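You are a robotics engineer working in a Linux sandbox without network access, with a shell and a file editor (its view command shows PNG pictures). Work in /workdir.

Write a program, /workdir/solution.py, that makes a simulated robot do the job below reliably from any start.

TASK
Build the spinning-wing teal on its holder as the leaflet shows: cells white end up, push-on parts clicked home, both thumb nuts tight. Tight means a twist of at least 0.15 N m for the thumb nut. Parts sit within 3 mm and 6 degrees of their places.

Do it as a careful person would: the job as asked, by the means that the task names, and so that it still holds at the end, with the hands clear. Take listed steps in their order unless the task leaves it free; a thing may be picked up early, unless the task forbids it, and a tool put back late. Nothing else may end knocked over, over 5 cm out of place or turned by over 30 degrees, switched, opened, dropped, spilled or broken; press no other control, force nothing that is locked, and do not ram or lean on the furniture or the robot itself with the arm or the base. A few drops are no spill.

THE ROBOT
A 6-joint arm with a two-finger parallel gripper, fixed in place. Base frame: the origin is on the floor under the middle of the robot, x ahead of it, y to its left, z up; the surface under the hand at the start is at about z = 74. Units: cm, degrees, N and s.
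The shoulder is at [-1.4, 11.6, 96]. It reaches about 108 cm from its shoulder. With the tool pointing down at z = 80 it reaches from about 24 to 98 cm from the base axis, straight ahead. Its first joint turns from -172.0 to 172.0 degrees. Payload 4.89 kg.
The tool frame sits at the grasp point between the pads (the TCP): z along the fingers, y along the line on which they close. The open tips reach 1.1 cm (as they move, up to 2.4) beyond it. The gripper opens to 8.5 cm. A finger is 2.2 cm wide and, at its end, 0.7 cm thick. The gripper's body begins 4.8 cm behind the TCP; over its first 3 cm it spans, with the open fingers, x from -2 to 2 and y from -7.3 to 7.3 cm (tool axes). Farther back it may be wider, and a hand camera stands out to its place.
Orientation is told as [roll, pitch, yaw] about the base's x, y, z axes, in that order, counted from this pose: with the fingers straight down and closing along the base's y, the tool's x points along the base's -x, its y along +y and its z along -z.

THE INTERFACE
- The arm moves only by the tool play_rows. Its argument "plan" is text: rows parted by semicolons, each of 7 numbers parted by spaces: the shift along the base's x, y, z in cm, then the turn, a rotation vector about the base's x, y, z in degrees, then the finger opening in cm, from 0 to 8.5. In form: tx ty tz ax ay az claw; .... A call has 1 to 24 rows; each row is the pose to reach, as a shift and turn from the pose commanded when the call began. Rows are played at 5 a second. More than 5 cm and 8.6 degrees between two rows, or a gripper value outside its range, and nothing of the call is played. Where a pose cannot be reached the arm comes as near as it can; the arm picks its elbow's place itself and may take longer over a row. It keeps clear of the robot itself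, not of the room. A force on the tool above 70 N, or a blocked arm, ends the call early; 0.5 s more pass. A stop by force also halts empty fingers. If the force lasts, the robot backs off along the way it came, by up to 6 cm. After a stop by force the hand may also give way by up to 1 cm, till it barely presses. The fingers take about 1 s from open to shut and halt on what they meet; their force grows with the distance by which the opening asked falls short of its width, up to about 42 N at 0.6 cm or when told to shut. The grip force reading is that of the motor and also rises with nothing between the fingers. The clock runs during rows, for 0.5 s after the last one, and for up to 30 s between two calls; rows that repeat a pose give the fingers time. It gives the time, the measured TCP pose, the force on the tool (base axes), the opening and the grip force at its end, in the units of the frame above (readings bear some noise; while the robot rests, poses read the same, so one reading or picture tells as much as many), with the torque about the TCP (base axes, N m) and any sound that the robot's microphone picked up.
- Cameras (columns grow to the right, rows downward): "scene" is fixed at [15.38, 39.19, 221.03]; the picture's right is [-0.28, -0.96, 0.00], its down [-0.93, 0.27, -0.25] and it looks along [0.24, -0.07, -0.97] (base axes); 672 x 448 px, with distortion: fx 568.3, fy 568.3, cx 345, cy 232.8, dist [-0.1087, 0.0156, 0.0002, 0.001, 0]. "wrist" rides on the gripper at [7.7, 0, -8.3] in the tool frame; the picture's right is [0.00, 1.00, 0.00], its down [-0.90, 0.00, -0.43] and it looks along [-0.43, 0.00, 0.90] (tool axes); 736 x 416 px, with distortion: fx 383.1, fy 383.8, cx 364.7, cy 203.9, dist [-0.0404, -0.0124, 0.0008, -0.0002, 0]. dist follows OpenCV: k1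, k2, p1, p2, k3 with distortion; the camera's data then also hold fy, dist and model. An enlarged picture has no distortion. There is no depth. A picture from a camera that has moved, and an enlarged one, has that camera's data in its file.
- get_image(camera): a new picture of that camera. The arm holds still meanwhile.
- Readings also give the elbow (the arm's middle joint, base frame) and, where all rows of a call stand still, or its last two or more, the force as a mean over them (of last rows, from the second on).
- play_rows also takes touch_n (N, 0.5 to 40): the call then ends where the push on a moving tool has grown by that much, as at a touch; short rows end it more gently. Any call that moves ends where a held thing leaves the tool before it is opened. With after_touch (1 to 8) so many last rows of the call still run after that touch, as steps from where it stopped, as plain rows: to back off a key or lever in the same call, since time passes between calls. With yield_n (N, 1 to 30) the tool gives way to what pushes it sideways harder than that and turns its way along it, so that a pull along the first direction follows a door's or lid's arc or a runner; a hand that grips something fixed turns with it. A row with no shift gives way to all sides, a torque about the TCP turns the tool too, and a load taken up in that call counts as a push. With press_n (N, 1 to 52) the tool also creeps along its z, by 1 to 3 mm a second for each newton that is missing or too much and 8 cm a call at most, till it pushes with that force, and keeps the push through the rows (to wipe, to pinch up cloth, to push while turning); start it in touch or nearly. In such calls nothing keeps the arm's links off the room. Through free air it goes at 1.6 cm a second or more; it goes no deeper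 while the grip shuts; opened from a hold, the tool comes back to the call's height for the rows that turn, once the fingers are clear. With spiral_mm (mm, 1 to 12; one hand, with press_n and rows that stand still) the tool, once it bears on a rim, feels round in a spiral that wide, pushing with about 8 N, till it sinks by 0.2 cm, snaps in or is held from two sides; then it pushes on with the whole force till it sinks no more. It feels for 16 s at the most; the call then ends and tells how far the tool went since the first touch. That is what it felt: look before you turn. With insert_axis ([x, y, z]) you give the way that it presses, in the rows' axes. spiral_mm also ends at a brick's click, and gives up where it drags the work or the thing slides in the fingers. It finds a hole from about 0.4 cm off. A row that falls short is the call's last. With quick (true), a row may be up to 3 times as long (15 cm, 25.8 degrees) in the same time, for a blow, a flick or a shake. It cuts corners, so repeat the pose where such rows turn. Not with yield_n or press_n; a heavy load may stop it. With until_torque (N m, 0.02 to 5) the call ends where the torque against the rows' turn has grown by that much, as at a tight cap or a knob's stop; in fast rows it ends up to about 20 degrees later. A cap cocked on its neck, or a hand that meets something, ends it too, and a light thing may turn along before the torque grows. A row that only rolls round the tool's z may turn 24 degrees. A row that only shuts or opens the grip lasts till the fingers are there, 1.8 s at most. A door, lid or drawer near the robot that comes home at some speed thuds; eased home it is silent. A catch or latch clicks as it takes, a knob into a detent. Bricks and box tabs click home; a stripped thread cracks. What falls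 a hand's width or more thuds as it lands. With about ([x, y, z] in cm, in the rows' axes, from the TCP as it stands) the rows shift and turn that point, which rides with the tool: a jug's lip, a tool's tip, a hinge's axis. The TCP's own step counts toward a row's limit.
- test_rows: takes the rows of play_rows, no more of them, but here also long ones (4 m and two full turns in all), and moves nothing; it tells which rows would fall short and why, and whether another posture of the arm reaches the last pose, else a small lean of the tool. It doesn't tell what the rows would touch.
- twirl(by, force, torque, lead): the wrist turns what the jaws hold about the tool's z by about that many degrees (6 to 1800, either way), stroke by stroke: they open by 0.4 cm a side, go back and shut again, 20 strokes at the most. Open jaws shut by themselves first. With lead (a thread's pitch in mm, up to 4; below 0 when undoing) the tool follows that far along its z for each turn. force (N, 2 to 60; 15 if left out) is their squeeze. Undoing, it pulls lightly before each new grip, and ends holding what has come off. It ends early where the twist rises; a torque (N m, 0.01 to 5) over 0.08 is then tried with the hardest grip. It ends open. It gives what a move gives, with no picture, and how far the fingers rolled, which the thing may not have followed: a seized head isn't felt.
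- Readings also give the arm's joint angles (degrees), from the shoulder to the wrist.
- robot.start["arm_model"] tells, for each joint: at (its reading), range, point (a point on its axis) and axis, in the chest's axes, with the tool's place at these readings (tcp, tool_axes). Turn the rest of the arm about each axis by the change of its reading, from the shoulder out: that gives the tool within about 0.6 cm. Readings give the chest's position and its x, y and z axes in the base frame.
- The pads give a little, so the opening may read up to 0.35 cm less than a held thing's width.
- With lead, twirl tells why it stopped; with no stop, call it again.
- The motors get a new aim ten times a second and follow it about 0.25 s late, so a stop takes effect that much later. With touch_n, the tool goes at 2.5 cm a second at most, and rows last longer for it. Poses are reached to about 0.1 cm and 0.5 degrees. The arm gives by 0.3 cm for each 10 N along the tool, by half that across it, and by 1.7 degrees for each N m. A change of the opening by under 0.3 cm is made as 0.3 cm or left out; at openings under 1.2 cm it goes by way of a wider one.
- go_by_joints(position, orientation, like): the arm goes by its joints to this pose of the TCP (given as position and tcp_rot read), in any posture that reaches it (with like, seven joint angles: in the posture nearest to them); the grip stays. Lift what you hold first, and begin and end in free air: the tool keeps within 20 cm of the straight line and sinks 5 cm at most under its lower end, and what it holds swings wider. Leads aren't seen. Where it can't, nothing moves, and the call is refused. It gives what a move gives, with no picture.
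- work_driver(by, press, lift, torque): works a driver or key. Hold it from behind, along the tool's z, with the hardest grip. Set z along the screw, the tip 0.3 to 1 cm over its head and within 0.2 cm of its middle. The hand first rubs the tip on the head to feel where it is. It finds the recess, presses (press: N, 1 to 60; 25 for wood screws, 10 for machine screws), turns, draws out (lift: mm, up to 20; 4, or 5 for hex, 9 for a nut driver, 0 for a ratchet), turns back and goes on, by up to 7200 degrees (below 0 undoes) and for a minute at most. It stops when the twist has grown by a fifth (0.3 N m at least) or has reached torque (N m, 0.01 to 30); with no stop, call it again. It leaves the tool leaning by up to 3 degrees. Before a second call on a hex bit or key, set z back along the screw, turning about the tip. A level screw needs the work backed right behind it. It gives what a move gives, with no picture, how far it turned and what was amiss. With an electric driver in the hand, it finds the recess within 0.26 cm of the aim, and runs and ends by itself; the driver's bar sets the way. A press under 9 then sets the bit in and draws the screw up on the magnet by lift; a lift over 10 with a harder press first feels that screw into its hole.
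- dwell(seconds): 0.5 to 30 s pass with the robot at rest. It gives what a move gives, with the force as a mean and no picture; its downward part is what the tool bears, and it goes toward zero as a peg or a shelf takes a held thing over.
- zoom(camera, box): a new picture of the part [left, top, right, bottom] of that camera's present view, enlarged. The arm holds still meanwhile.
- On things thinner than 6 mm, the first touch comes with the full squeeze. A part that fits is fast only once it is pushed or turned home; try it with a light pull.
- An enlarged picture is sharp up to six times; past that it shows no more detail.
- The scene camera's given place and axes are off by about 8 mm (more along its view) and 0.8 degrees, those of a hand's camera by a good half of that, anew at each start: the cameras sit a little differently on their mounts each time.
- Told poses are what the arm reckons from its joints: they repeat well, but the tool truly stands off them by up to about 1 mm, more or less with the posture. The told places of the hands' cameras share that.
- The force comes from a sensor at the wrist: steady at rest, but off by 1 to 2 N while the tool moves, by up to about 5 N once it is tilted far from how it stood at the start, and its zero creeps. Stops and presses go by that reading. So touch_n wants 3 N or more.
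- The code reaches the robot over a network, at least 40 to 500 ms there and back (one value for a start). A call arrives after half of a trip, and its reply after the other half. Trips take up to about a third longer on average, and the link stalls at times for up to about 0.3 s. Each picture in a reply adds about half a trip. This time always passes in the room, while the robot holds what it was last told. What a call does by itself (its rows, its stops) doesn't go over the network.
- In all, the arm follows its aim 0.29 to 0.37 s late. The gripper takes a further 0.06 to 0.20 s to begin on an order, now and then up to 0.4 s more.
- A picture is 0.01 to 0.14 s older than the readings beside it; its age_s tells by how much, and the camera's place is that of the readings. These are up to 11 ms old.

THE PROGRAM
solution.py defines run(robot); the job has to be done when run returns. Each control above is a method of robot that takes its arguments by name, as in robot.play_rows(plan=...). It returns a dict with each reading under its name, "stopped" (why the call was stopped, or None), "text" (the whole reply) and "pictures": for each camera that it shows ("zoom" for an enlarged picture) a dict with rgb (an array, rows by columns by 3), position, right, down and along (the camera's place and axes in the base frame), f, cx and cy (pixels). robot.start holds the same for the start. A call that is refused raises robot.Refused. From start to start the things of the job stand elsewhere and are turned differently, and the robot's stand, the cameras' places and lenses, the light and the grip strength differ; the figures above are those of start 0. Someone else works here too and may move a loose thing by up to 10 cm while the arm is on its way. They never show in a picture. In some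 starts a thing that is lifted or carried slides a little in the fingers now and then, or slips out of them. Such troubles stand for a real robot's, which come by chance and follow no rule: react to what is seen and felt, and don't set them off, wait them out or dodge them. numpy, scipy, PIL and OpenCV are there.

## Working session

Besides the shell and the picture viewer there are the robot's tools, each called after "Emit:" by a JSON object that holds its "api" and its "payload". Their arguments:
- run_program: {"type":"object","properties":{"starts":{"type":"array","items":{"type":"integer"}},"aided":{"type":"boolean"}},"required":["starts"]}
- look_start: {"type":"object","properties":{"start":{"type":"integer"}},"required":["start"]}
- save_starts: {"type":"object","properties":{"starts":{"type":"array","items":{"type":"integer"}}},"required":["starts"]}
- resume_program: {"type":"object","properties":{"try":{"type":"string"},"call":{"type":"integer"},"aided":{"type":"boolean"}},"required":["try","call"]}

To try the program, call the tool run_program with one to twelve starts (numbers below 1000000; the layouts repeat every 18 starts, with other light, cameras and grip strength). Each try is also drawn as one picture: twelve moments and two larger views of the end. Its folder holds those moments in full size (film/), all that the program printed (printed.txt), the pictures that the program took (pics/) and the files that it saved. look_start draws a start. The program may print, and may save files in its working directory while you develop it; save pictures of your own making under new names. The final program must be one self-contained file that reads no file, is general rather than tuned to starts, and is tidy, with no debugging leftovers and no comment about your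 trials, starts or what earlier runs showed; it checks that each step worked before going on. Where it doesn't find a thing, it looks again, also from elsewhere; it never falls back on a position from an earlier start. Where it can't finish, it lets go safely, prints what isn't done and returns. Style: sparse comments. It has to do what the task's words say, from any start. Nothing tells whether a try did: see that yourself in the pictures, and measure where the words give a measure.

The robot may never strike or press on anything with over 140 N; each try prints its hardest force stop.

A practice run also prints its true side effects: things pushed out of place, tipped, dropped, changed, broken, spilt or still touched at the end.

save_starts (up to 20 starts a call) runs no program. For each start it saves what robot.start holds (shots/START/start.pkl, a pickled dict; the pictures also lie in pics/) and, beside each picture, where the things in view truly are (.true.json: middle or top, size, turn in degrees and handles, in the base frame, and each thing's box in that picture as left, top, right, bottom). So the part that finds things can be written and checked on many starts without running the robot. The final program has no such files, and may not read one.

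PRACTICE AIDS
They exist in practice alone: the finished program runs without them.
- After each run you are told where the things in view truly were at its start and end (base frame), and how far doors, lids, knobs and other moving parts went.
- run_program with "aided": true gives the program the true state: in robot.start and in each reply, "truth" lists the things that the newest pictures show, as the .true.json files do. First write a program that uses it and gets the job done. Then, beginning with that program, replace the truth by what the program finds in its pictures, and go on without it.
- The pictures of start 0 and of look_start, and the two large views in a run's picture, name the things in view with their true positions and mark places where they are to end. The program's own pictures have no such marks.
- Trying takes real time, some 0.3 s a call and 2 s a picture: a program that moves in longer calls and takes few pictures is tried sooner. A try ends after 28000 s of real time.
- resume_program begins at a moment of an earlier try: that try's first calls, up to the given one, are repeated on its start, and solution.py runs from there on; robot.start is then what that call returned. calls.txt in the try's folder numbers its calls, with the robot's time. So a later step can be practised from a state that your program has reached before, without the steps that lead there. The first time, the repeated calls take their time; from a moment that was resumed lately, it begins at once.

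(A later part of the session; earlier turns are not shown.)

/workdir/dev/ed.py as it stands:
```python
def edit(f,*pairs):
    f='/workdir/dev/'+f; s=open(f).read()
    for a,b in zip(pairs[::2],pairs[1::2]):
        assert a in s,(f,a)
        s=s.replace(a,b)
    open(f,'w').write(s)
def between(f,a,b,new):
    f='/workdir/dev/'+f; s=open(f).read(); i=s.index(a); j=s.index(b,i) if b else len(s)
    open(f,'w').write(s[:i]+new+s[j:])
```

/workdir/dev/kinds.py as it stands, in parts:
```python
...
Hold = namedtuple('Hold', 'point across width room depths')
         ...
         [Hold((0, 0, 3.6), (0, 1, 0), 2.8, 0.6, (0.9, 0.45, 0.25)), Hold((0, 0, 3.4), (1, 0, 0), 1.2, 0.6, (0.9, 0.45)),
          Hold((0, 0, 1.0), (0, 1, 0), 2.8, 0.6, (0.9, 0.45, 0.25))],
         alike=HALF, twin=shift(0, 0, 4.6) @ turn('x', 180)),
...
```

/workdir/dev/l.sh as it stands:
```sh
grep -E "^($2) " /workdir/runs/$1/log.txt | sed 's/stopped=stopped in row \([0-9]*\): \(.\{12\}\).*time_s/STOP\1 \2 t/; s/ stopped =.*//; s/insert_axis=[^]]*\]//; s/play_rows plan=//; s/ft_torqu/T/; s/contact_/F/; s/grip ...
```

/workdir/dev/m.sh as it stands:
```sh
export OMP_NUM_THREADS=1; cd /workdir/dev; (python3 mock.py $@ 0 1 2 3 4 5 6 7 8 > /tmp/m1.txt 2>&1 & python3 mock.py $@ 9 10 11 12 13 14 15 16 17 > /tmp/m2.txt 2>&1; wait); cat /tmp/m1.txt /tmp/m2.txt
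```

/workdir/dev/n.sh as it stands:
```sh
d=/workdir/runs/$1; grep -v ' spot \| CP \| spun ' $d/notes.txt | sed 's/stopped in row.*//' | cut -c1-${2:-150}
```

```bash
cd /workdir/dev; python3 - <<'E'
from ed import *
edit('kinds.py',"Hold((0, 0, 1.0), (0, 1, 0), 2.8, 0.6, (0.9, 0.45, 0.25))],","Hold((0, 0, 1.0), (0, 1, 0), 2.8, 0.6, (0.9, 0.45, 0.25)), Hold((0, 0, 2.3), (0, 0, 1), 4.6, 0.6, (0.4, 0.25))],")
E
python3 mock.py -r 4 15
```

```text
15 8s 1395 moto>0@52,3 rece>0@54,25 bell moto rece44>45@54,26 rece cell brid tail back nut head44>45@56,31 head wing
```

Emit:
{"api": "run_program", "payload": {"starts": [2,3,5,6,10,12,13,15]}}

```text
start 2: the program ran to its end; ended at 1047 s after 509 calls; force stops 0; side effects: none; picture: runs/029_start2/film.png
truly, at the start (base frame, cm): battery cell middle [41.1, 25.7, 75.6], turned 40.0 degrees; battery cell middle [52.9, 81.3, 75.6], turned -151.0 degrees; teal tail middle [71.2, -0.3, 74.4], turned 175.0 degrees; back shell middle [62.7, 60.0, 77.2], turned 169.0 degrees; belly shell middle [59.3, 41.4, 78.5], turned -14.0 degrees; wing motor middle [66.2, 20.7, 76.2], turned -75.0 degrees; battery bridge middle [42.4, 62.4, 74.5], turned -55.0 degrees; remote receiver middle [66.3, 12.2, 74.6], turned -45.0 degrees; thumb nut middle [63.4, 71.8, 74.7], turned 171.0 degrees; thumb nut middle [66.7, 76.7, 74.7], turned 2.0 degrees; teal head middle [79.5, 21.4, 75.7], turned 91.0 degrees; decoy wing middle [49.1, -2.8, 76.0], turned 1.0 degrees; decoy wing middle [59.2, -2.4, 76.0], turned -3.0 degrees
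truly, at the end (base frame, cm): teal tail middle [72.0, 28.9, 81.5], turned 180.0 degrees; back shell middle [59.8, 29.1, 85.2], turned -180.0 degrees; belly shell middle [59.6, 29.0, 82.5], turned 180.0 degrees; thumb nut middle [53.0, 29.0, 86.4], turned 103.0 degrees; thumb nut middle [69.6, 29.0, 85.2], turned -66.0 degrees; teal head middle [47.0, 29.0, 86.4], turned -180.0 degrees; decoy wing middle [58.2, 14.9, 82.0], turned 0.0 degrees; decoy wing middle [58.2, 43.1, 82.0], turned 180.0 degrees; leaflet middle [93.6, 29.6, 87.3], turned -90.0 degrees
All parts are in place.

start 3: the program ran to its end; ended at 1131 s after 496 calls; force stops 0; side effects: none; picture: runs/029_start3/film.png
truly, at the start (base frame, cm): battery cell middle [52.7, 29.9, 75.6], turned 163.0 degrees; battery cell middle [54.4, 64.9, 75.6], turned 49.0 degrees; teal tail middle [77.9, 24.7, 74.4], turned -95.0 degrees; back shell middle [73.3, 73.9, 77.2], turned -175.0 degrees; belly shell middle [61.6, 50.4, 78.5], turned -164.0 degrees; wing motor middle [80.0, 1.9, 76.2], turned -68.0 degrees; battery bridge middle [49.5, 72.9, 74.5], turned -100.0 degrees; remote receiver middle [56.1, 18.7, 74.6], turned -120.0 degrees; thumb nut middle [82.4, 55.2, 74.7], turned 94.0 degrees; thumb nut middle [49.4, 66.1, 74.7], turned -6.0 degrees; teal head middle [80.5, 34.6, 75.7], turned 6.0 degrees; decoy wing middle [54.3, -4.0, 76.0], turned 0.0 degrees; decoy wing middle [63.8, -1.9, 76.0], turned -2.0 degrees
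truly, at the end (base frame, cm): teal tail middle [77.0, 29.0, 81.5], turned 179.0 degrees; back shell middle [64.8, 29.1, 85.2], turned 180.0 degrees; belly shell middle [64.6, 29.0, 82.5], turned 180.0 degrees; thumb nut middle [58.0, 29.0, 86.4], turned 38.0 degrees; thumb nut middle [74.6, 29.0, 85.2], turned -79.0 degrees; teal head middle [52.0, 29.0, 86.4], turned -180.0 degrees; decoy wing middle [63.2, 43.1, 82.0], turned 180.0 degrees; decoy wing middle [63.2, 15.0, 82.0], turned 0.0 degrees; leaflet middle [98.1, 31.3, 87.3], turned -90.0 degrees
All parts are in place.

start 5: the program ran to its end; ended at 1085 s after 492 calls; force stops 0; side effects: none; picture: runs/029_start5/film.png
truly, at the start (base frame, cm): battery cell middle [34.8, 35.2, 75.6], turned -59.0 degrees; battery cell middle [38.3, 69.4, 75.6], turned -41.0 degrees; teal tail middle [37.1, 4.5, 74.4], turned -15.0 degrees; back shell middle [62.6, 52.0, 77.2], turned -168.0 degrees; belly shell middle [54.5, 27.9, 78.5], turned -175.0 degrees; wing motor middle [47.9, 2.8, 76.2], turned -64.0 degrees; battery bridge middle [39.3, 62.4, 74.5], turned -178.0 degrees; remote receiver middle [34.8, -11.6, 74.6], turned -143.0 degrees; thumb nut middle [48.4, 67.6, 74.7], turned -62.0 degrees; thumb nut middle [70.5, 67.3, 74.7], turned 75.0 degrees; teal head middle [69.1, 8.1, 75.7], turned 124.0 degrees; decoy wing middle [44.3, -14.0, 76.0], turned 0.0 degrees; decoy wing middle [53.8, -14.5, 76.0], turned -1.0 degrees
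truly, at the end (base frame, cm): teal tail middle [67.1, 19.0, 81.5], turned -180.0 degrees; back shell middle [54.9, 19.0, 85.2], turned 180.0 degrees; belly shell middle [54.6, 19.0, 82.5], turned -180.0 degrees; thumb nut middle [64.6, 19.0, 85.2], turned -143.0 degrees; thumb nut middle [48.0, 19.0, 86.4], turned -13.0 degrees; teal head middle [42.0, 19.0, 86.4], turned 180.0 degrees; decoy wing middle [53.2, 4.9, 82.0], turned 0.0 degrees; decoy wing middle [53.2, 33.1, 82.0], turned 180.0 degrees; leaflet middle [87.5, 16.7, 87.3], turned -92.0 degrees
All parts are in place.

start 6: the program ran to its end; ended at 180 s after 70 calls; force stops 0; side effects: none; picture: runs/029_start6/film.png
truly, at the start (base frame, cm): battery cell middle [57.6, 14.0, 75.6], turned 23.0 degrees; battery cell middle [60.1, 56.3, 75.6], turned -78.0 degrees; teal tail middle [50.8, 13.2, 74.4], turned 113.0 degrees; back shell middle [68.6, 42.1, 77.2], turned -180.0 degrees; belly shell middle [56.1, 25.5, 78.5], turned 179.0 degrees; wing motor middle [60.3, 0.2, 76.2], turned -117.0 degrees; battery bridge middle [52.0, 53.4, 74.5], turned 17.0 degrees; remote receiver middle [45.8, -8.5, 74.6], turned 125.0 degrees; thumb nut middle [76.3, 51.5, 74.7], turned 112.0 degrees; thumb nut middle [45.3, 42.6, 74.7], turned 28.0 degrees; teal head middle [75.5, 7.7, 75.7], turned -142.0 degrees; decoy wing middle [54.3, -24.0, 76.0], turned 0.0 degrees; decoy wing middle [65.3, -24.0, 76.0], turned 0.0 degrees
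truly, at the end (base frame, cm): battery cell middle [49.9, -0.1, 75.6], turned 41.0 degrees; battery cell middle [60.1, 56.3, 75.6], turned -78.0 degrees; teal tail middle [45.9, 12.0, 74.4], turned -180.0 degrees; back shell middle [68.6, 42.1, 77.2], turned -180.0 degrees; belly shell middle [56.1, 25.5, 78.5], turned 179.0 degrees; wing motor middle [60.0, -6.1, 76.2], turned 150.0 degrees; battery bridge middle [52.0, 53.4, 74.5], turned 17.0 degrees; remote receiver middle [45.8, -8.5, 74.6], turned 125.0 degrees; thumb nut middle [76.3, 51.5, 74.7], turned 112.0 degrees; thumb nut middle [45.3, 42.6, 74.7], turned 28.0 degrees; teal head middle [75.5, 7.7, 75.7], turned -142.0 degrees; decoy wing middle [54.3, -24.0, 76.0], turned 0.0 degrees; decoy wing middle [65.3, -24.0, 76.0], turned 0.0 degrees
Not done: there is no way to take the tail
Not in place: belly shell, wing motor, receiver, front cell, rear cell, battery bridge, tail, back shell, front thumb nut, rear thumb nut, head, right wing, left wing

start 10: the program ran to its end; ended at 945 s after 469 calls; force stops 0; side effects: none; picture: runs/029_start10/film.png
truly, at the start (base frame, cm): battery cell middle [64.1, 19.0, 75.6], turned -6.0 degrees; battery cell middle [63.5, 63.3, 75.6], turned -88.0 degrees; teal tail middle [68.7, -20.0, 74.4], turned 179.0 degrees; back shell middle [57.1, 45.8, 77.2], turned -2.0 degrees; belly shell middle [55.3, 31.6, 78.5], turned 176.0 degrees; wing motor middle [49.0, 5.0, 76.2], turned -66.0 degrees; battery bridge middle [38.3, 57.3, 74.5], turned -5.0 degrees; remote receiver middle [36.1, 24.8, 74.6], turned 126.0 degrees; thumb nut middle [37.8, 48.0, 74.7], turned 147.0 degrees; thumb nut middle [34.0, 66.7, 74.7], turned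 -69.0 degrees; teal head middle [71.3, 14.4, 75.7], turned -172.0 degrees; decoy wing middle [44.9, -17.5, 76.0], turned 5.0 degrees; decoy wing middle [55.3, -19.0, 76.0], turned 0.0 degrees
truly, at the end (base frame, cm): teal tail middle [67.0, 14.0, 81.5], turned 180.0 degrees; back shell middle [54.9, 14.0, 85.2], turned -180.0 degrees; belly shell middle [54.6, 14.0, 82.5], turned 180.0 degrees; thumb nut middle [48.0, 14.0, 86.4], turned 72.0 degrees; thumb nut middle [64.6, 14.0, 85.2], turned -157.0 degrees; teal head middle [42.0, 13.9, 86.4], turned -180.0 degrees; decoy wing middle [53.1, -0.1, 82.0], turned 0.0 degrees; decoy wing middle [53.3, 28.1, 82.0], turned 180.0 degrees; leaflet middle [87.0, 10.8, 87.3], turned -90.0 degrees
All parts are in place.

start 12: the program ran to its end; ended at 697 s after 292 calls; force stops 0; side effects: none; picture: runs/029_start12/film.png
truly, at the start (base frame, cm): battery cell middle [35.4, 7.1, 75.6], turned 75.0 degrees; battery cell middle [56.7, 59.4, 75.6], turned -61.0 degrees; teal tail middle [47.2, 2.7, 74.4], turned 91.0 degrees; back shell middle [56.2, 47.2, 77.2], turned 174.0 degrees; belly shell middle [50.6, 30.0, 78.5], turned 180.0 degrees; wing motor middle [45.8, 14.1, 76.2], turned -106.0 degrees; battery bridge middle [35.5, 42.6, 74.5], turned -25.0 degrees; remote receiver middle [57.2, 2.9, 74.6], turned -179.0 degrees; thumb nut middle [38.3, 59.0, 74.7], turned -75.0 degrees; thumb nut middle [66.1, 62.5, 74.7], turned 87.0 degrees; teal head middle [77.3, -15.7, 75.7], turned -166.0 degrees; decoy wing middle [45.6, -19.2, 76.0], turned 4.0 degrees; decoy wing middle [55.3, -19.0, 76.0], turned 0.0 degrees
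truly, at the end (base frame, cm): battery cell middle [58.6, 22.4, 77.0], turned -116.0 degrees; teal tail middle [66.2, 22.2, 77.5], turned 178.0 degrees; back shell middle [54.4, 12.0, 79.3], turned -176.0 degrees; belly shell middle [53.8, 22.5, 78.5], turned 179.0 degrees; wing motor middle [51.6, 22.5, 77.7], turned -180.0 degrees; battery bridge middle [59.7, 22.3, 79.4], turned -1.0 degrees; remote receiver middle [55.8, 22.4, 77.7], turned 179.0 degrees; thumb nut middle [38.3, 59.0, 74.7], turned -75.0 degrees; thumb nut middle [66.1, 62.5, 74.7], turned 87.0 degrees; teal head middle [77.3, -15.7, 75.7], turned -166.0 degrees; decoy wing middle [45.6, -19.2, 76.0], turned 4.0 degrees; decoy wing middle [55.3, -19.0, 76.0], turned 0.0 degrees
Not done: the back shell was not found
Not in place: back shell, front thumb nut, rear thumb nut, head, right wing, left wing

start 13: the program ran to its end; ended at 354 s after 154 calls; force stops 0; side effects: none; picture: runs/029_start13/film.png
truly, at the start (base frame, cm): battery cell middle [33.7, 14.8, 75.6], turned -140.0 degrees; battery cell middle [37.0, 54.6, 75.6], turned 66.0 degrees; teal tail middle [56.9, -7.5, 74.4], turned -17.0 degrees; back shell middle [51.3, 39.0, 77.2], turned -180.0 degrees; belly shell middle [44.1, 25.0, 78.5], turned 7.0 degrees; wing motor middle [42.9, -6.6, 76.2], turned -119.0 degrees; battery bridge middle [48.5, 55.4, 74.5], turned -171.0 degrees; remote receiver middle [31.9, -11.5, 74.6], turned -104.0 degrees; thumb nut middle [70.4, 36.7, 74.7], turned -22.0 degrees; thumb nut middle [43.8, 47.8, 74.7], turned 105.0 degrees; teal head middle [37.9, 7.1, 75.7], turned 56.0 degrees; decoy wing middle [40.0, -21.8, 76.0], turned 2.0 degrees; decoy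 wing middle [50.3, -24.0, 76.0], turned 0.0 degrees; leaflet middle [74.6, 2.2, 87.3], turned -97.0 degrees
truly, at the end (base frame, cm): battery cell middle [54.4, 9.0, 81.0], turned 16.0 degrees; teal tail middle [52.1, -6.0, 74.4], turned -15.0 degrees; back shell middle [51.3, 39.0, 77.2], turned -180.0 degrees; belly shell middle [49.6, 9.0, 82.5], turned -179.0 degrees; wing motor middle [47.4, 9.0, 81.6], turned -179.0 degrees; battery bridge middle [55.5, 9.1, 83.4], turned -180.0 degrees; remote receiver middle [51.6, 9.0, 81.7], turned -179.0 degrees; thumb nut middle [70.4, 36.7, 74.7], turned -22.0 degrees; thumb nut middle [43.8, 47.8, 74.7], turned 105.0 degrees; teal head middle [34.9, 0.7, 75.4], turned 54.0 degrees; decoy wing middle [40.0, -21.8, 76.0], turned 2.0 degrees; decoy wing middle [50.3, -24.0, 76.0], turned 0.0 degrees; leaflet middle [74.6, 2.2, 87.3], turned -97.0 degrees
Not done: there is no way to take the tail
Not in place: tail, back shell, front thumb nut, rear thumb nut, head, right wing, left wing

start 15: the program ran to its end; ended at 915 s after 414 calls; force stops 0; side effects: none; picture: runs/029_start15/film.png
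truly, at the start (base frame, cm): battery cell middle [33.2, 39.6, 75.6], turned -34.0 degrees; battery cell middle [46.7, 55.7, 75.6], turned -124.0 degrees; teal tail middle [65.6, 1.7, 74.4], turned 122.0 degrees; back shell middle [52.2, 43.4, 77.2], turned -178.0 degrees; belly shell middle [39.3, 21.5, 78.5], turned 61.0 degrees; wing motor middle [55.8, 0.1, 76.2], turned -167.0 degrees; battery bridge middle [63.9, 56.3, 74.5], turned -21.0 degrees; remote receiver middle [66.0, 20.1, 74.6], turned 145.0 degrees; thumb nut middle [40.7, 54.7, 74.7], turned 37.0 degrees; thumb nut middle [41.1, 60.8, 74.7], turned 34.0 degrees; teal head middle [63.8, 28.5, 75.7], turned 28.0 degrees; decoy wing middle [39.6, -17.8, 76.0], turned 0.0 degrees; decoy wing middle [50.4, -17.9, 76.0], turned -2.0 degrees
truly, at the end (base frame, cm): teal tail middle [62.0, 14.0, 81.5], turned 180.0 degrees; back shell middle [49.9, 14.0, 85.2], turned 180.0 degrees; belly shell middle [49.6, 14.0, 82.5], turned 180.0 degrees; thumb nut middle [43.0, 14.0, 86.4], turned -34.0 degrees; thumb nut middle [59.6, 14.0, 85.2], turned -41.0 degrees; teal head middle [53.3, 41.7, 76.0], turned 89.0 degrees; decoy wing middle [39.6, -17.8, 76.0], turned 0.0 degrees; decoy wing middle [50.4, -17.9, 76.0], turned -2.0 degrees; leaflet middle [81.7, 14.0, 87.3], turned -90.0 degrees
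Not done: the head could not be put in its place
Not in place: head, right wing, left wing
```

```bash
cd /workdir; for s in 2 3 5 6 10 12 13 15; do ls -l --time-style=full-iso runs/029_start$s/cp21.pkl runs/029_start$s/texts.pkl | awk '{printf "%s ", substr($7,1,5)}'; echo -n "| "; done; echo; grep -h -E 'ends|SLIP|STOP|room|clicks' runs/029_*/notes.txt | cut -c1-70 | tr '\n' ';'; echo; sh dev/n.sh 029_start6 120 | tail -8;  sh dev/n.sh 029_start13 120 | grep -E 'tail|head'; sh dev/n.sh 029_start12 150 | tail -32
```

```text
21:03 21:25 | 21:26 | 21:02 21:27 | 21:02 21:04 | 21:02 21:23 | 21:02 21:17 | 21:02 21:09 | 21:03 21:23 | 
104 ends 0.64 <34.68 26.60 74.61|42.2 82.7 -42.2> #21;468 clicks 7 7;73 ends -0.67 <59.48 2.94 74.58|126.8 1.2 -126.8> #13;65 ends -0.62 <32.51 -9.25 74.56|79.3 62.3 -79.2> #12;56 ends 0.61 <64.16 21.42 74.60|27.2 87.0 -27.2> #9;397 STOPPED <57.27 31.84 83.98|-20.1 134.5 4.4> stopped in row 17: the;399 STOPPED <56.38 31.75 85.49|-17.6 128.1 7.2> stopped in row 4: the ;401 STOPPED <55.86 31.55 85.99|-16.9 126.3 8.0> stopped in row 4: the ;403 STOPPED <55.23 31.25 85.88|-16.6 125.4 8.3> stopped in row 5: the ;405 STOPPED <54.61 31.09 85.34|-16.6 125.1 8.5> stopped in row 5: the ;407 STOPPED <54.48 31.05 83.87|-16.6 125.1 8.5> stopped in row 5: the ;409 STOPPED <54.53 30.95 83.82|-16.5 125.1 8.3> stopped in row 4: the ;63 SLIPPED wing motor <54.75 16.65 89.33|153.4 93.3 -0.3> stopped in r;89 ends -0.57 <64.70 13.76 74.59|34.9 85.0 -34.9> #16;508 clicks 7 7;116 ends -0.54 <57.25 20.73 74.57|91.0 52.2 -91.0> #21;495 clicks 7 7;67 ends 0.60 <33.03 -21.39 74.61|-28.6 86.7 28.6> #12;491 clicks 7 7;
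55 locate tail 0.98 <-0.05 0.03 -0.02|-0.0 0.1 0.0> #9
58 pick tail -0.01 <-0.01 0.01 -0.01|-0.3 0.2 -0.0> [0.40 -0.20 1.00]
61 held tail 0.98 <-0.01 0.01 0.00|0.1 -0.5 -0.0> free 0.97 <-0.01 0.00 0.00|0.1 -0.5 -0.0> #10
63 down tail <-0.02 -0.03 -0.01|-0.3 -0.0 0.2> [-0.30 0.20 1.20]
69 inspect tail 0.95 <43.50 12.04 74.97|0.1 -179.9 0.0> #11
69 inspect tail 0.95 <43.50 12.04 74.97|0.1 -179.9 0.0> #12
69 clear tail
69 TROUBLE there is no way to take the tail
21 clear head
23 locate head 0.01 <0.73 -0.03 -0.73|-0.1 -2.0 0.0> #1
29 inspect head 0.81 <31.52 0.44 75.63|76.5 46.1 38.9> #2
29 inspect head 0.81 <31.52 0.44 75.63|76.5 46.1 38.9> #3
139 locate tail 0.97 <0.00 0.07 -0.01|0.0 -0.1 -0.0> #33
142 pick tail -0.01 <-0.10 -0.01 -0.03|-0.1 -0.0 0.0> [0.30 0.00 -0.20]
145 held tail 0.90 <0.00 -0.00 0.03|0.1 -0.1 -0.1> free 0.90 <-0.02 -0.00 0.06|0.1 -0.4 -0.1> #34
147 down tail <0.09 0.00 0.03|-0.2 0.1 0.0> [1.00 0.20 0.10]
153 inspect tail 0.95 <54.45 -6.63 74.90|-178.5 23.4 -0.1> #35
153 inspect tail 0.95 <54.45 -6.63 74.90|-178.5 23.4 -0.1> #36
153 TROUBLE there is no way to take the tail
187 pick back shell -0.02 <-0.02 -0.03 0.01|-0.1 0.0 0.4> [0.70 -0.40 0.30]
190 held back shell 0.77 <0.00 -0.01 0.01|0.0 -0.1 -0.3> free 0.77 <0.00 -0.01 0.01|0.0 -0.1 -0.3> #43
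192 touch <-0.05 -0.01 4.83|-0.0 0.3 0.1> [0.70 -0.10 -1.10] None
193 spiral <-0.41 -0.24 3.65|0.2 -5.0 0.1> [0.30 0.00 0.70] None 
196 held back shell 0.46 <0.08 0.01 -0.02|0.2 2.0 0.1> free 0.77 <0.16 -0.00 -0.09|0.4 4.2 0.2> #44
198 touch <0.02 0.00 4.76|0.1 -0.3 -0.1> [0.80 -0.20 -0.20] None
199 spiral <-0.29 0.12 2.77|0.3 7.4 0.4> [0.90 -0.70 0.50] None 
202 held back shell 0.46 <0.09 0.01 0.03|0.2 -0.8 -0.0> free 0.76 <0.08 -0.00 0.28|-0.1 0.4 0.1> #45
204 down back shell <-0.04 0.02 0.03|0.1 -0.1 0.2> [0.70 -0.30 0.20]
210 inspect back shell 0.72 <53.74 47.86 74.01|-0.1 0.0 -149.8> #46
210 inspect back shell 0.72 <53.74 47.86 74.01|-0.1 0.0 -149.8> #47
212 locate back shell 0.78 <-0.02 0.01 -0.04|-0.0 -0.1 -0.0> #48
215 pick back shell -0.02 <-0.05 -0.01 -0.07|-0.1 0.3 -0.1> [0.00 -0.90 1.90]
218 held back shell 0.77 <-0.03 -0.01 0.01|0.1 -0.4 -0.0> free 0.77 <-0.03 -0.01 0.02|0.1 -0.4 -0.0> #49
220 touch <-0.06 0.01 4.82|-0.0 0.2 -0.2> [0.50 0.40 -1.10] None
221 spiral <-0.03 0.11 2.75|-0.0 5.0 0.5> [0.20 -0.90 1.70] None 
224 held back shell 0.79 <-0.05 -0.01 0.01|0.1 -1.2 0.0> free 0.79 <-0.05 -0.01 0.02|0.1 -1.2 0.0> #50
226 touch <-0.08 0.02 4.31|0.2 0.1 0.3> [0.00 0.50 -0.80] None
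227 spiral <-0.04 0.14 4.00|-0.1 0.5 -0.2> [-0.10 0.90 3.00] None None
230 held back shell 0.79 <-0.08 0.01 0.02|-0.0 -1.9 0.0> free 0.79 <-0.08 0.01 0.02|-0.0 -1.9 0.0> #51
232 down back shell <0.05 0.01 -0.07|-0.1 -0.2 -0.3> [-0.10 0.00 2.40]
238 inspect back shell 0.72 <53.76 47.82 73.97|-0.0 0.0 -150.3> #52
238 inspect back shell 0.72 <53.76 47.82 73.97|-0.0 0.0 -150.3> #53
240 locate back shell 0.77 <0.01 0.02 -0.02|0.0 -0.0 0.0> #54
243 pick back shell -0.02 <-0.02 -0.03 0.02|0.1 -0.2 -0.2> [0.60 -0.50 1.00]
246 held back shell 0.76 <0.03 0.00 0.01|-0.2 0.1 0.2> free 0.75 <0.03 0.00 0.02|-0.2 0.1 0.2> #55
248 touch <0.00 0.04 0.95|-0.1 0.5 -0.1> [0.40 -0.50 -1.10] None
249 spiral <-0.32 -0.71 -3.45|-8.9 4.8 0.2> [-0.50 -0.80 1.70] pop 
253 held back shell 0.79 <-0.05 0.09 -0.01|-2.0 -1.2 0.0> free 0.78 <-0.05 0.08 -0.02|-2.2 -1.2 -0.0> #56
255 touch <0.04 0.05 -0.34|0.1 -0.3 0.1> [0.80 -0.30 -0.50] None
258 placed back shell 0.17 <-0.00 -0.00 0.00|-0.1 0.1 0.0> #57
291 TROUBLE the back shell was not foundls: cannot access 'runs/029_start3/cp21.pkl': No such file or directory
```

```bash
cd /workdir; for r in 028_start1 028_start2 028_start4 029_start2 029_start3 029_start5 029_start10 029_start15 029_start12; do echo "== $r $(grep calib runs/$r/notes.txt | cut -c10-)"; sh dev/n.sh $r 110 | sed -n '/held tail/,/placed back/p' | grep -E 'mark|touch|spiral|held back|placed back' | tail -n +3 | head -4 | sed 's/free.*//; s/\[.*//' | tr '\n' ';'; sh dev/n.sh $r | grep mark | sed -n '4,6p' | sed 's/.*mark//; s/#.*//' | tr '\n' ';'; echo; done; sh dev/n.sh 029_start15 130 | tail -22 | head -14; sh dev/l.sh 029_start15 '39[4-9]|40[01]'
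```

```text
== 028_start1 [0.88 0.91] <0.18 0.04 -0.87|-0.1 0.2 0.3> <66.79 24.04 74.03|-0.2 -0.1 -179.9>
202 held back shell 0.77 <0.01 -0.00 0.02|-0.0 -0.1 -0.2> ;204 touch <-0.07 -0.02 -0.04|-0.1 0.1 -0.0> ;207 placed back shell 0.80 <-0.05 0.00 -0.02|-0.1 0.0 0.0> #46; 0.82 <-0.02 0.02 -0.02|-0.0 -0.0 0.1> ; 0.81 <-0.01 0.02 -0.02|-0.0 0.0 0.2> ; 0.81 <0.00 0.01 -0.01|-0.0 -0.0 0.1> ;
== 028_start2 [0.85 0.91] <0.41 -0.02 0.29|-0.2 0.1 -0.2> <61.83 28.98 74.08|-0.0 -0.0 -179.9>
178 held back shell 0.71 <0.00 -0.00 -0.00|-0.1 0.1 0.1> ;180 touch <-0.12 -0.00 -0.05|-0.0 0.1 0.1> ;183 placed back shell 0.74 <-0.10 -0.00 -0.01|0.1 0.1 0.0> #38; 0.81 <-0.01 -0.01 -0.02|-0.0 -0.0 -0.0> ; 0.82 <0.00 -0.01 -0.02|-0.0 0.0 0.0> ; 0.80 <0.00 0.01 -0.02|-0.0 -0.0 0.0> ;
== 028_start4 [0.83 0.91] <-0.13 0.15 0.10|-0.5 0.1 0.2> <61.82 19.02 74.05|-0.1 -0.1 -179.9>
209 held back shell 0.75 <0.02 -0.00 0.02|-0.1 -0.2 -0.1> ;211 touch <-0.03 0.02 -0.04|-0.1 0.2 -0.2> ;214 placed back shell 0.80 <-0.04 -0.01 0.00|-0.1 0.0 -0.2> #46; 0.85 <0.00 0.03 -0.01|-0.0 -0.0 -0.0> ; 0.82 <0.02 0.03 -0.01|-0.0 0.0 0.0> ; 0.82 <0.00 0.01 -0.01|-0.0 -0.0 -0.0> ;
== 029_start2 [0.85 0.91] <0.41 -0.02 0.29|-0.2 0.1 -0.2> <61.83 28.99 74.07|-0.0 -0.1 -180.0>
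207 held back shell 0.67 <0.06 0.00 0.01|-0.1 0.4 -0.0> ;209 touch <-0.01 -0.06 -0.04|-0.0 0.1 -0.0> ;212 placed back shell 0.78 <-0.01 -0.05 -0.04|-0.0 0.1 -0.0> #47; 0.78 <0.01 -0.00 -0.04|-0.0 -0.0 -0.1> ; 0.80 <-0.01 0.02 -0.02|-0.0 0.0 -0.1> ; 0.77 <0.01 0.03 -0.02|-0.0 -0.0 -0.1> ;
== 029_start3 [0.86 0.90] <0.09 0.12 -0.16|0.0 0.7 0.3> <66.73 29.02 73.99|0.2 0.2 180.0>
108 touch <-0.02 -0.02 0.10|0.1 -0.2 0.0> ;156 mark 0.92 <0.00 -0.02 -0.05|-0.0 0.0 -0.1> #32;158 touch <0.01 0.01 0.46|0.3 -0.2 0.0> ;171 mark 0.84 <-0.02 -0.01 -0.05|-0.0 -0.0 -0.0> #36; 0.78 <-0.03 0.01 -0.04|-0.0 -0.0 -0.1> ; 0.79 <-0.01 -0.01 -0.05|-0.0 -0.0 -0.1> ; 0.79 <-0.01 0.00 -0.02|-0.0 -0.0 -0.0> ;
== 029_start5 [0.75 0.88] <-0.57 0.28 0.27|-0.0 0.3 -0.0> <56.89 18.94 74.07|-0.1 0.2 180.0>
185 held back shell 0.74 <0.04 0.00 -0.01|-0.3 -0.3 0.4> ;187 touch <-0.07 0.02 -0.06|0.0 0.4 -0.3> ;190 placed back shell 0.71 <-0.09 0.03 -0.05|0.1 0.1 -0.2> #43; 0.82 <0.00 -0.02 -0.02|-0.0 -0.0 0.0> ; 0.84 <0.00 -0.01 -0.03|-0.0 0.0 0.0> ; 0.82 <0.01 0.00 -0.02|-0.0 -0.0 0.0> ;
== 029_start10 [0.82 0.82] <0.12 0.48 -0.08|-0.2 0.1 -0.1> <56.72 14.04 74.00|-0.2 -0.2 -179.9>
221 held back shell 0.72 <0.03 0.01 0.01|0.2 -0.7 0.1> ;223 touch <-0.07 0.06 0.07|0.1 0.1 0.2> ;226 placed back shell 0.71 <-0.06 0.03 -0.03|-0.2 0.0 0.3> #52; 0.80 <-0.00 0.03 -0.01|-0.0 -0.0 -0.2> ; 0.79 <-0.02 0.03 -0.01|-0.0 0.0 -0.2> ; 0.74 <-0.01 0.03 0.00|-0.0 0.0 -0.2> ;
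== 029_start15 [0.81 0.89] <0.00 -0.23 -0.36|-0.5 -0.1 -0.8> <51.80 14.01 74.03|0.2 0.2 180.0>
173 held back shell 0.80 <0.03 -0.00 -0.00|-0.0 0.2 0.1> ;175 touch <-0.07 0.02 -0.01|-0.0 0.1 -0.1> ;178 placed back shell 0.78 <-0.08 0.01 -0.04|-0.2 0.1 -0.0> #40; 0.80 <0.04 0.00 -0.01|-0.0 -0.0 -0.1> ; 0.80 <0.02 0.01 -0.01|-0.0 0.0 -0.1> ; 0.78 <0.01 -0.01 -0.01|-0.0 -0.0 -0.1> ;
== 029_start12 [0.83 0.90] <-0.13 0.02 -0.07|0.0 -0.0 -0.5> <56.80 13.99 74.01|0.1 0.2 180.0>
173 spiral <0.03 0.01 0.61|-0.4 0.4 1.8> ;190 held back shell 0.77 <0.00 -0.01 0.01|0.0 -0.1 -0.3> ;192 touch <-0.05 -0.01 4.83|-0.0 0.3 0.1> ;193 spiral <-0.41 -0.24 3.65|0.2 -5.0 0.1> ; 0.78 <-0.00 -0.05 0.00|0.0 0.0 0.6> ; 0.55 <0.01 -0.02 0.00|0.0 -0.0 0.7> ; 0.83 <-0.01 -0.05 -0.00|0.0 -0.0 0.6> ;
290 mark 0.53 <0.02 -0.01 -0.00|-0.0 -0.0 0.0> #47
292 touch <0.01 0.07 0.54|-0.2 0.1 -0.2> [0.00 -0.90 1.70] None
295 placed rear thumb nut 0.91 <0.02 0.05 0.02|-0.1 -0.1 -0.1> #48
364 tight 0.30 <-0.53 0.09 2.88|0.2 -0.2 -2.9> -0.05 None 
368 tight 0.29 <-0.50 0.12 2.91|0.2 0.1 -5.5> -0.07 None 
372 tight 0.28 <-0.47 -0.14 2.93|0.1 0.1 19.1> -0.13 None 
376 locate head 0.76 <-0.01 -0.09 0.01|-0.7 -0.3 2.5> #49
379 pick head -0.04 <0.01 0.01 -0.10|0.1 0.2 -0.2> [-0.10 -0.40 3.40]
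382 held head 0.76 <-0.02 -0.08 0.02|-0.1 0.0 0.2> free 0.76 <-0.02 -0.08 0.02|-0.1 0.0 0.2> #50
384 down head <-0.01 -0.13 0.05|0.0 0.2 0.3> [0.80 0.10 1.50]
390 inspect head 0.87 <56.75 28.81 75.57|56.6 88.7 91.9> #51
390 inspect head 0.87 <56.75 28.81 75.57|56.6 88.7 91.9> #52
392 locate head 0.89 <-0.01 -0.02 0.02|0.1 0.3 -0.0> #53
395 pick head 0.01 <0.00 0.03 -0.04|0.0 -0.1 0.2> [0.90 0.00 -0.30]
394 9: -2.16 -0.96 -3.23 0 -0 -0 8.49 touch_n=6 -> t=870.3 p=[58.71 32.3 76.29] r=[4.1 36.0 30.8] F=[1.0 -0.2 -1.4] T=[0.04 0.19 -0.11] g=8.53 
395 3: 0 0 0 -0 0 -0 6.95 -> t=872.1 p=[58.72 32.31 76.34] r=[4.0 36.0 30.8] F=[0.9 0.0 -0.3] mean for=[0.9 -0.06 -0.34] T=[0.05 0.13 -0.11] g=7.76 
396 3: 0 0 2 -0 -0 -0 6.95 -> t=873.6 p=[58.67 32.3 78.31] r=[4.0 36.0 30.8] F=[0.9 -0.2 -1.8] T=[0.02 0.18 -0.13] g=7.76 
397 20: -1.31 -0.5 1.09 31.09 -84.86 -13.28 6.95 -> STOP17 the arm was  t=878.3 p=[57.27 31.84 83.98] r=[-3.8 -44.0 18.5] F=[-1.9 -1.4 0.9] T=[0.05 -0.07 0.2] g=7.76  the fore= hardest =130 N stops so=1
398 6: 0 0 5 0 0 -0 6.95 -> t=880.4 p=[57.27 31.85 88.97] r=[-3.8 -44.0 18.5] F=[-2.1 -0.8 1.0] T=[-0.02 -0.04 0.14] g=7.76  hardest =130 N stops so=1
399 6: -0.13 -0.06 -9.59 5.27 -8.85 -0.62 6.95 -> STOP4 the arm was  t=882.7 p=[56.38 31.75 85.49] r=[-1.4 -50.9 16.3] F=[-2.3 -1.5 1.5] T=[0.02 -0.01 0.23] g=7.76  the fore= hardest =130 N stops so=2
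400 6: 0 0 5 0 -0 -0 6.95 -> t=884.8 p=[56.37 31.74 90.54] r=[-1.4 -50.9 16.3] F=[-3.0 -1.1 1.9] T=[-0.03 -0.02 0.15] g=7.76  hardest =130 N stops so=2
401 6: -0.05 -0.03 -11.1 1.66 -2.75 -0.19 6.95 -> STOP4 the arm was  t=887.1 p=[55.86 31.55 85.99] r=[-0.4 -52.8 15.4] F=[-3.4 -1.3 1.3] T=[0.0 -0.08 0.16] g=7.76  the fore= hardest =130 N stops so=3
```

```bash
cd /workdir; ls runs/029_start15/film | tr '\n' ' '; python3 -c "
import cv2,glob,numpy as np
f=cv2.imread('runs/029_start15/film.png'); print(f.shape)
a=cv2.imread('runs/029_start12/o43.jpg'); b=cv2.imread('runs/029_start10/o%s.jpg'%[l.split('#')[1].strip() for l in open('runs/029_start10/notes.txt') if 'held back' in l][0])
top=cv2.resize(f[400:],(1472,690)); cv2.imwrite('pics/m.png',np.vstack([top,np.hstack([a,b])]))"
```

```text
00_0s.png 01_28s.png 02_100s.png 03_126s.png 04_162s.png 05_232s.png 06_293s.png 07_409s.png 08_506s.png 09_626s.png 10_866s.png 11_915s.png (1000, 1280, 3)
```

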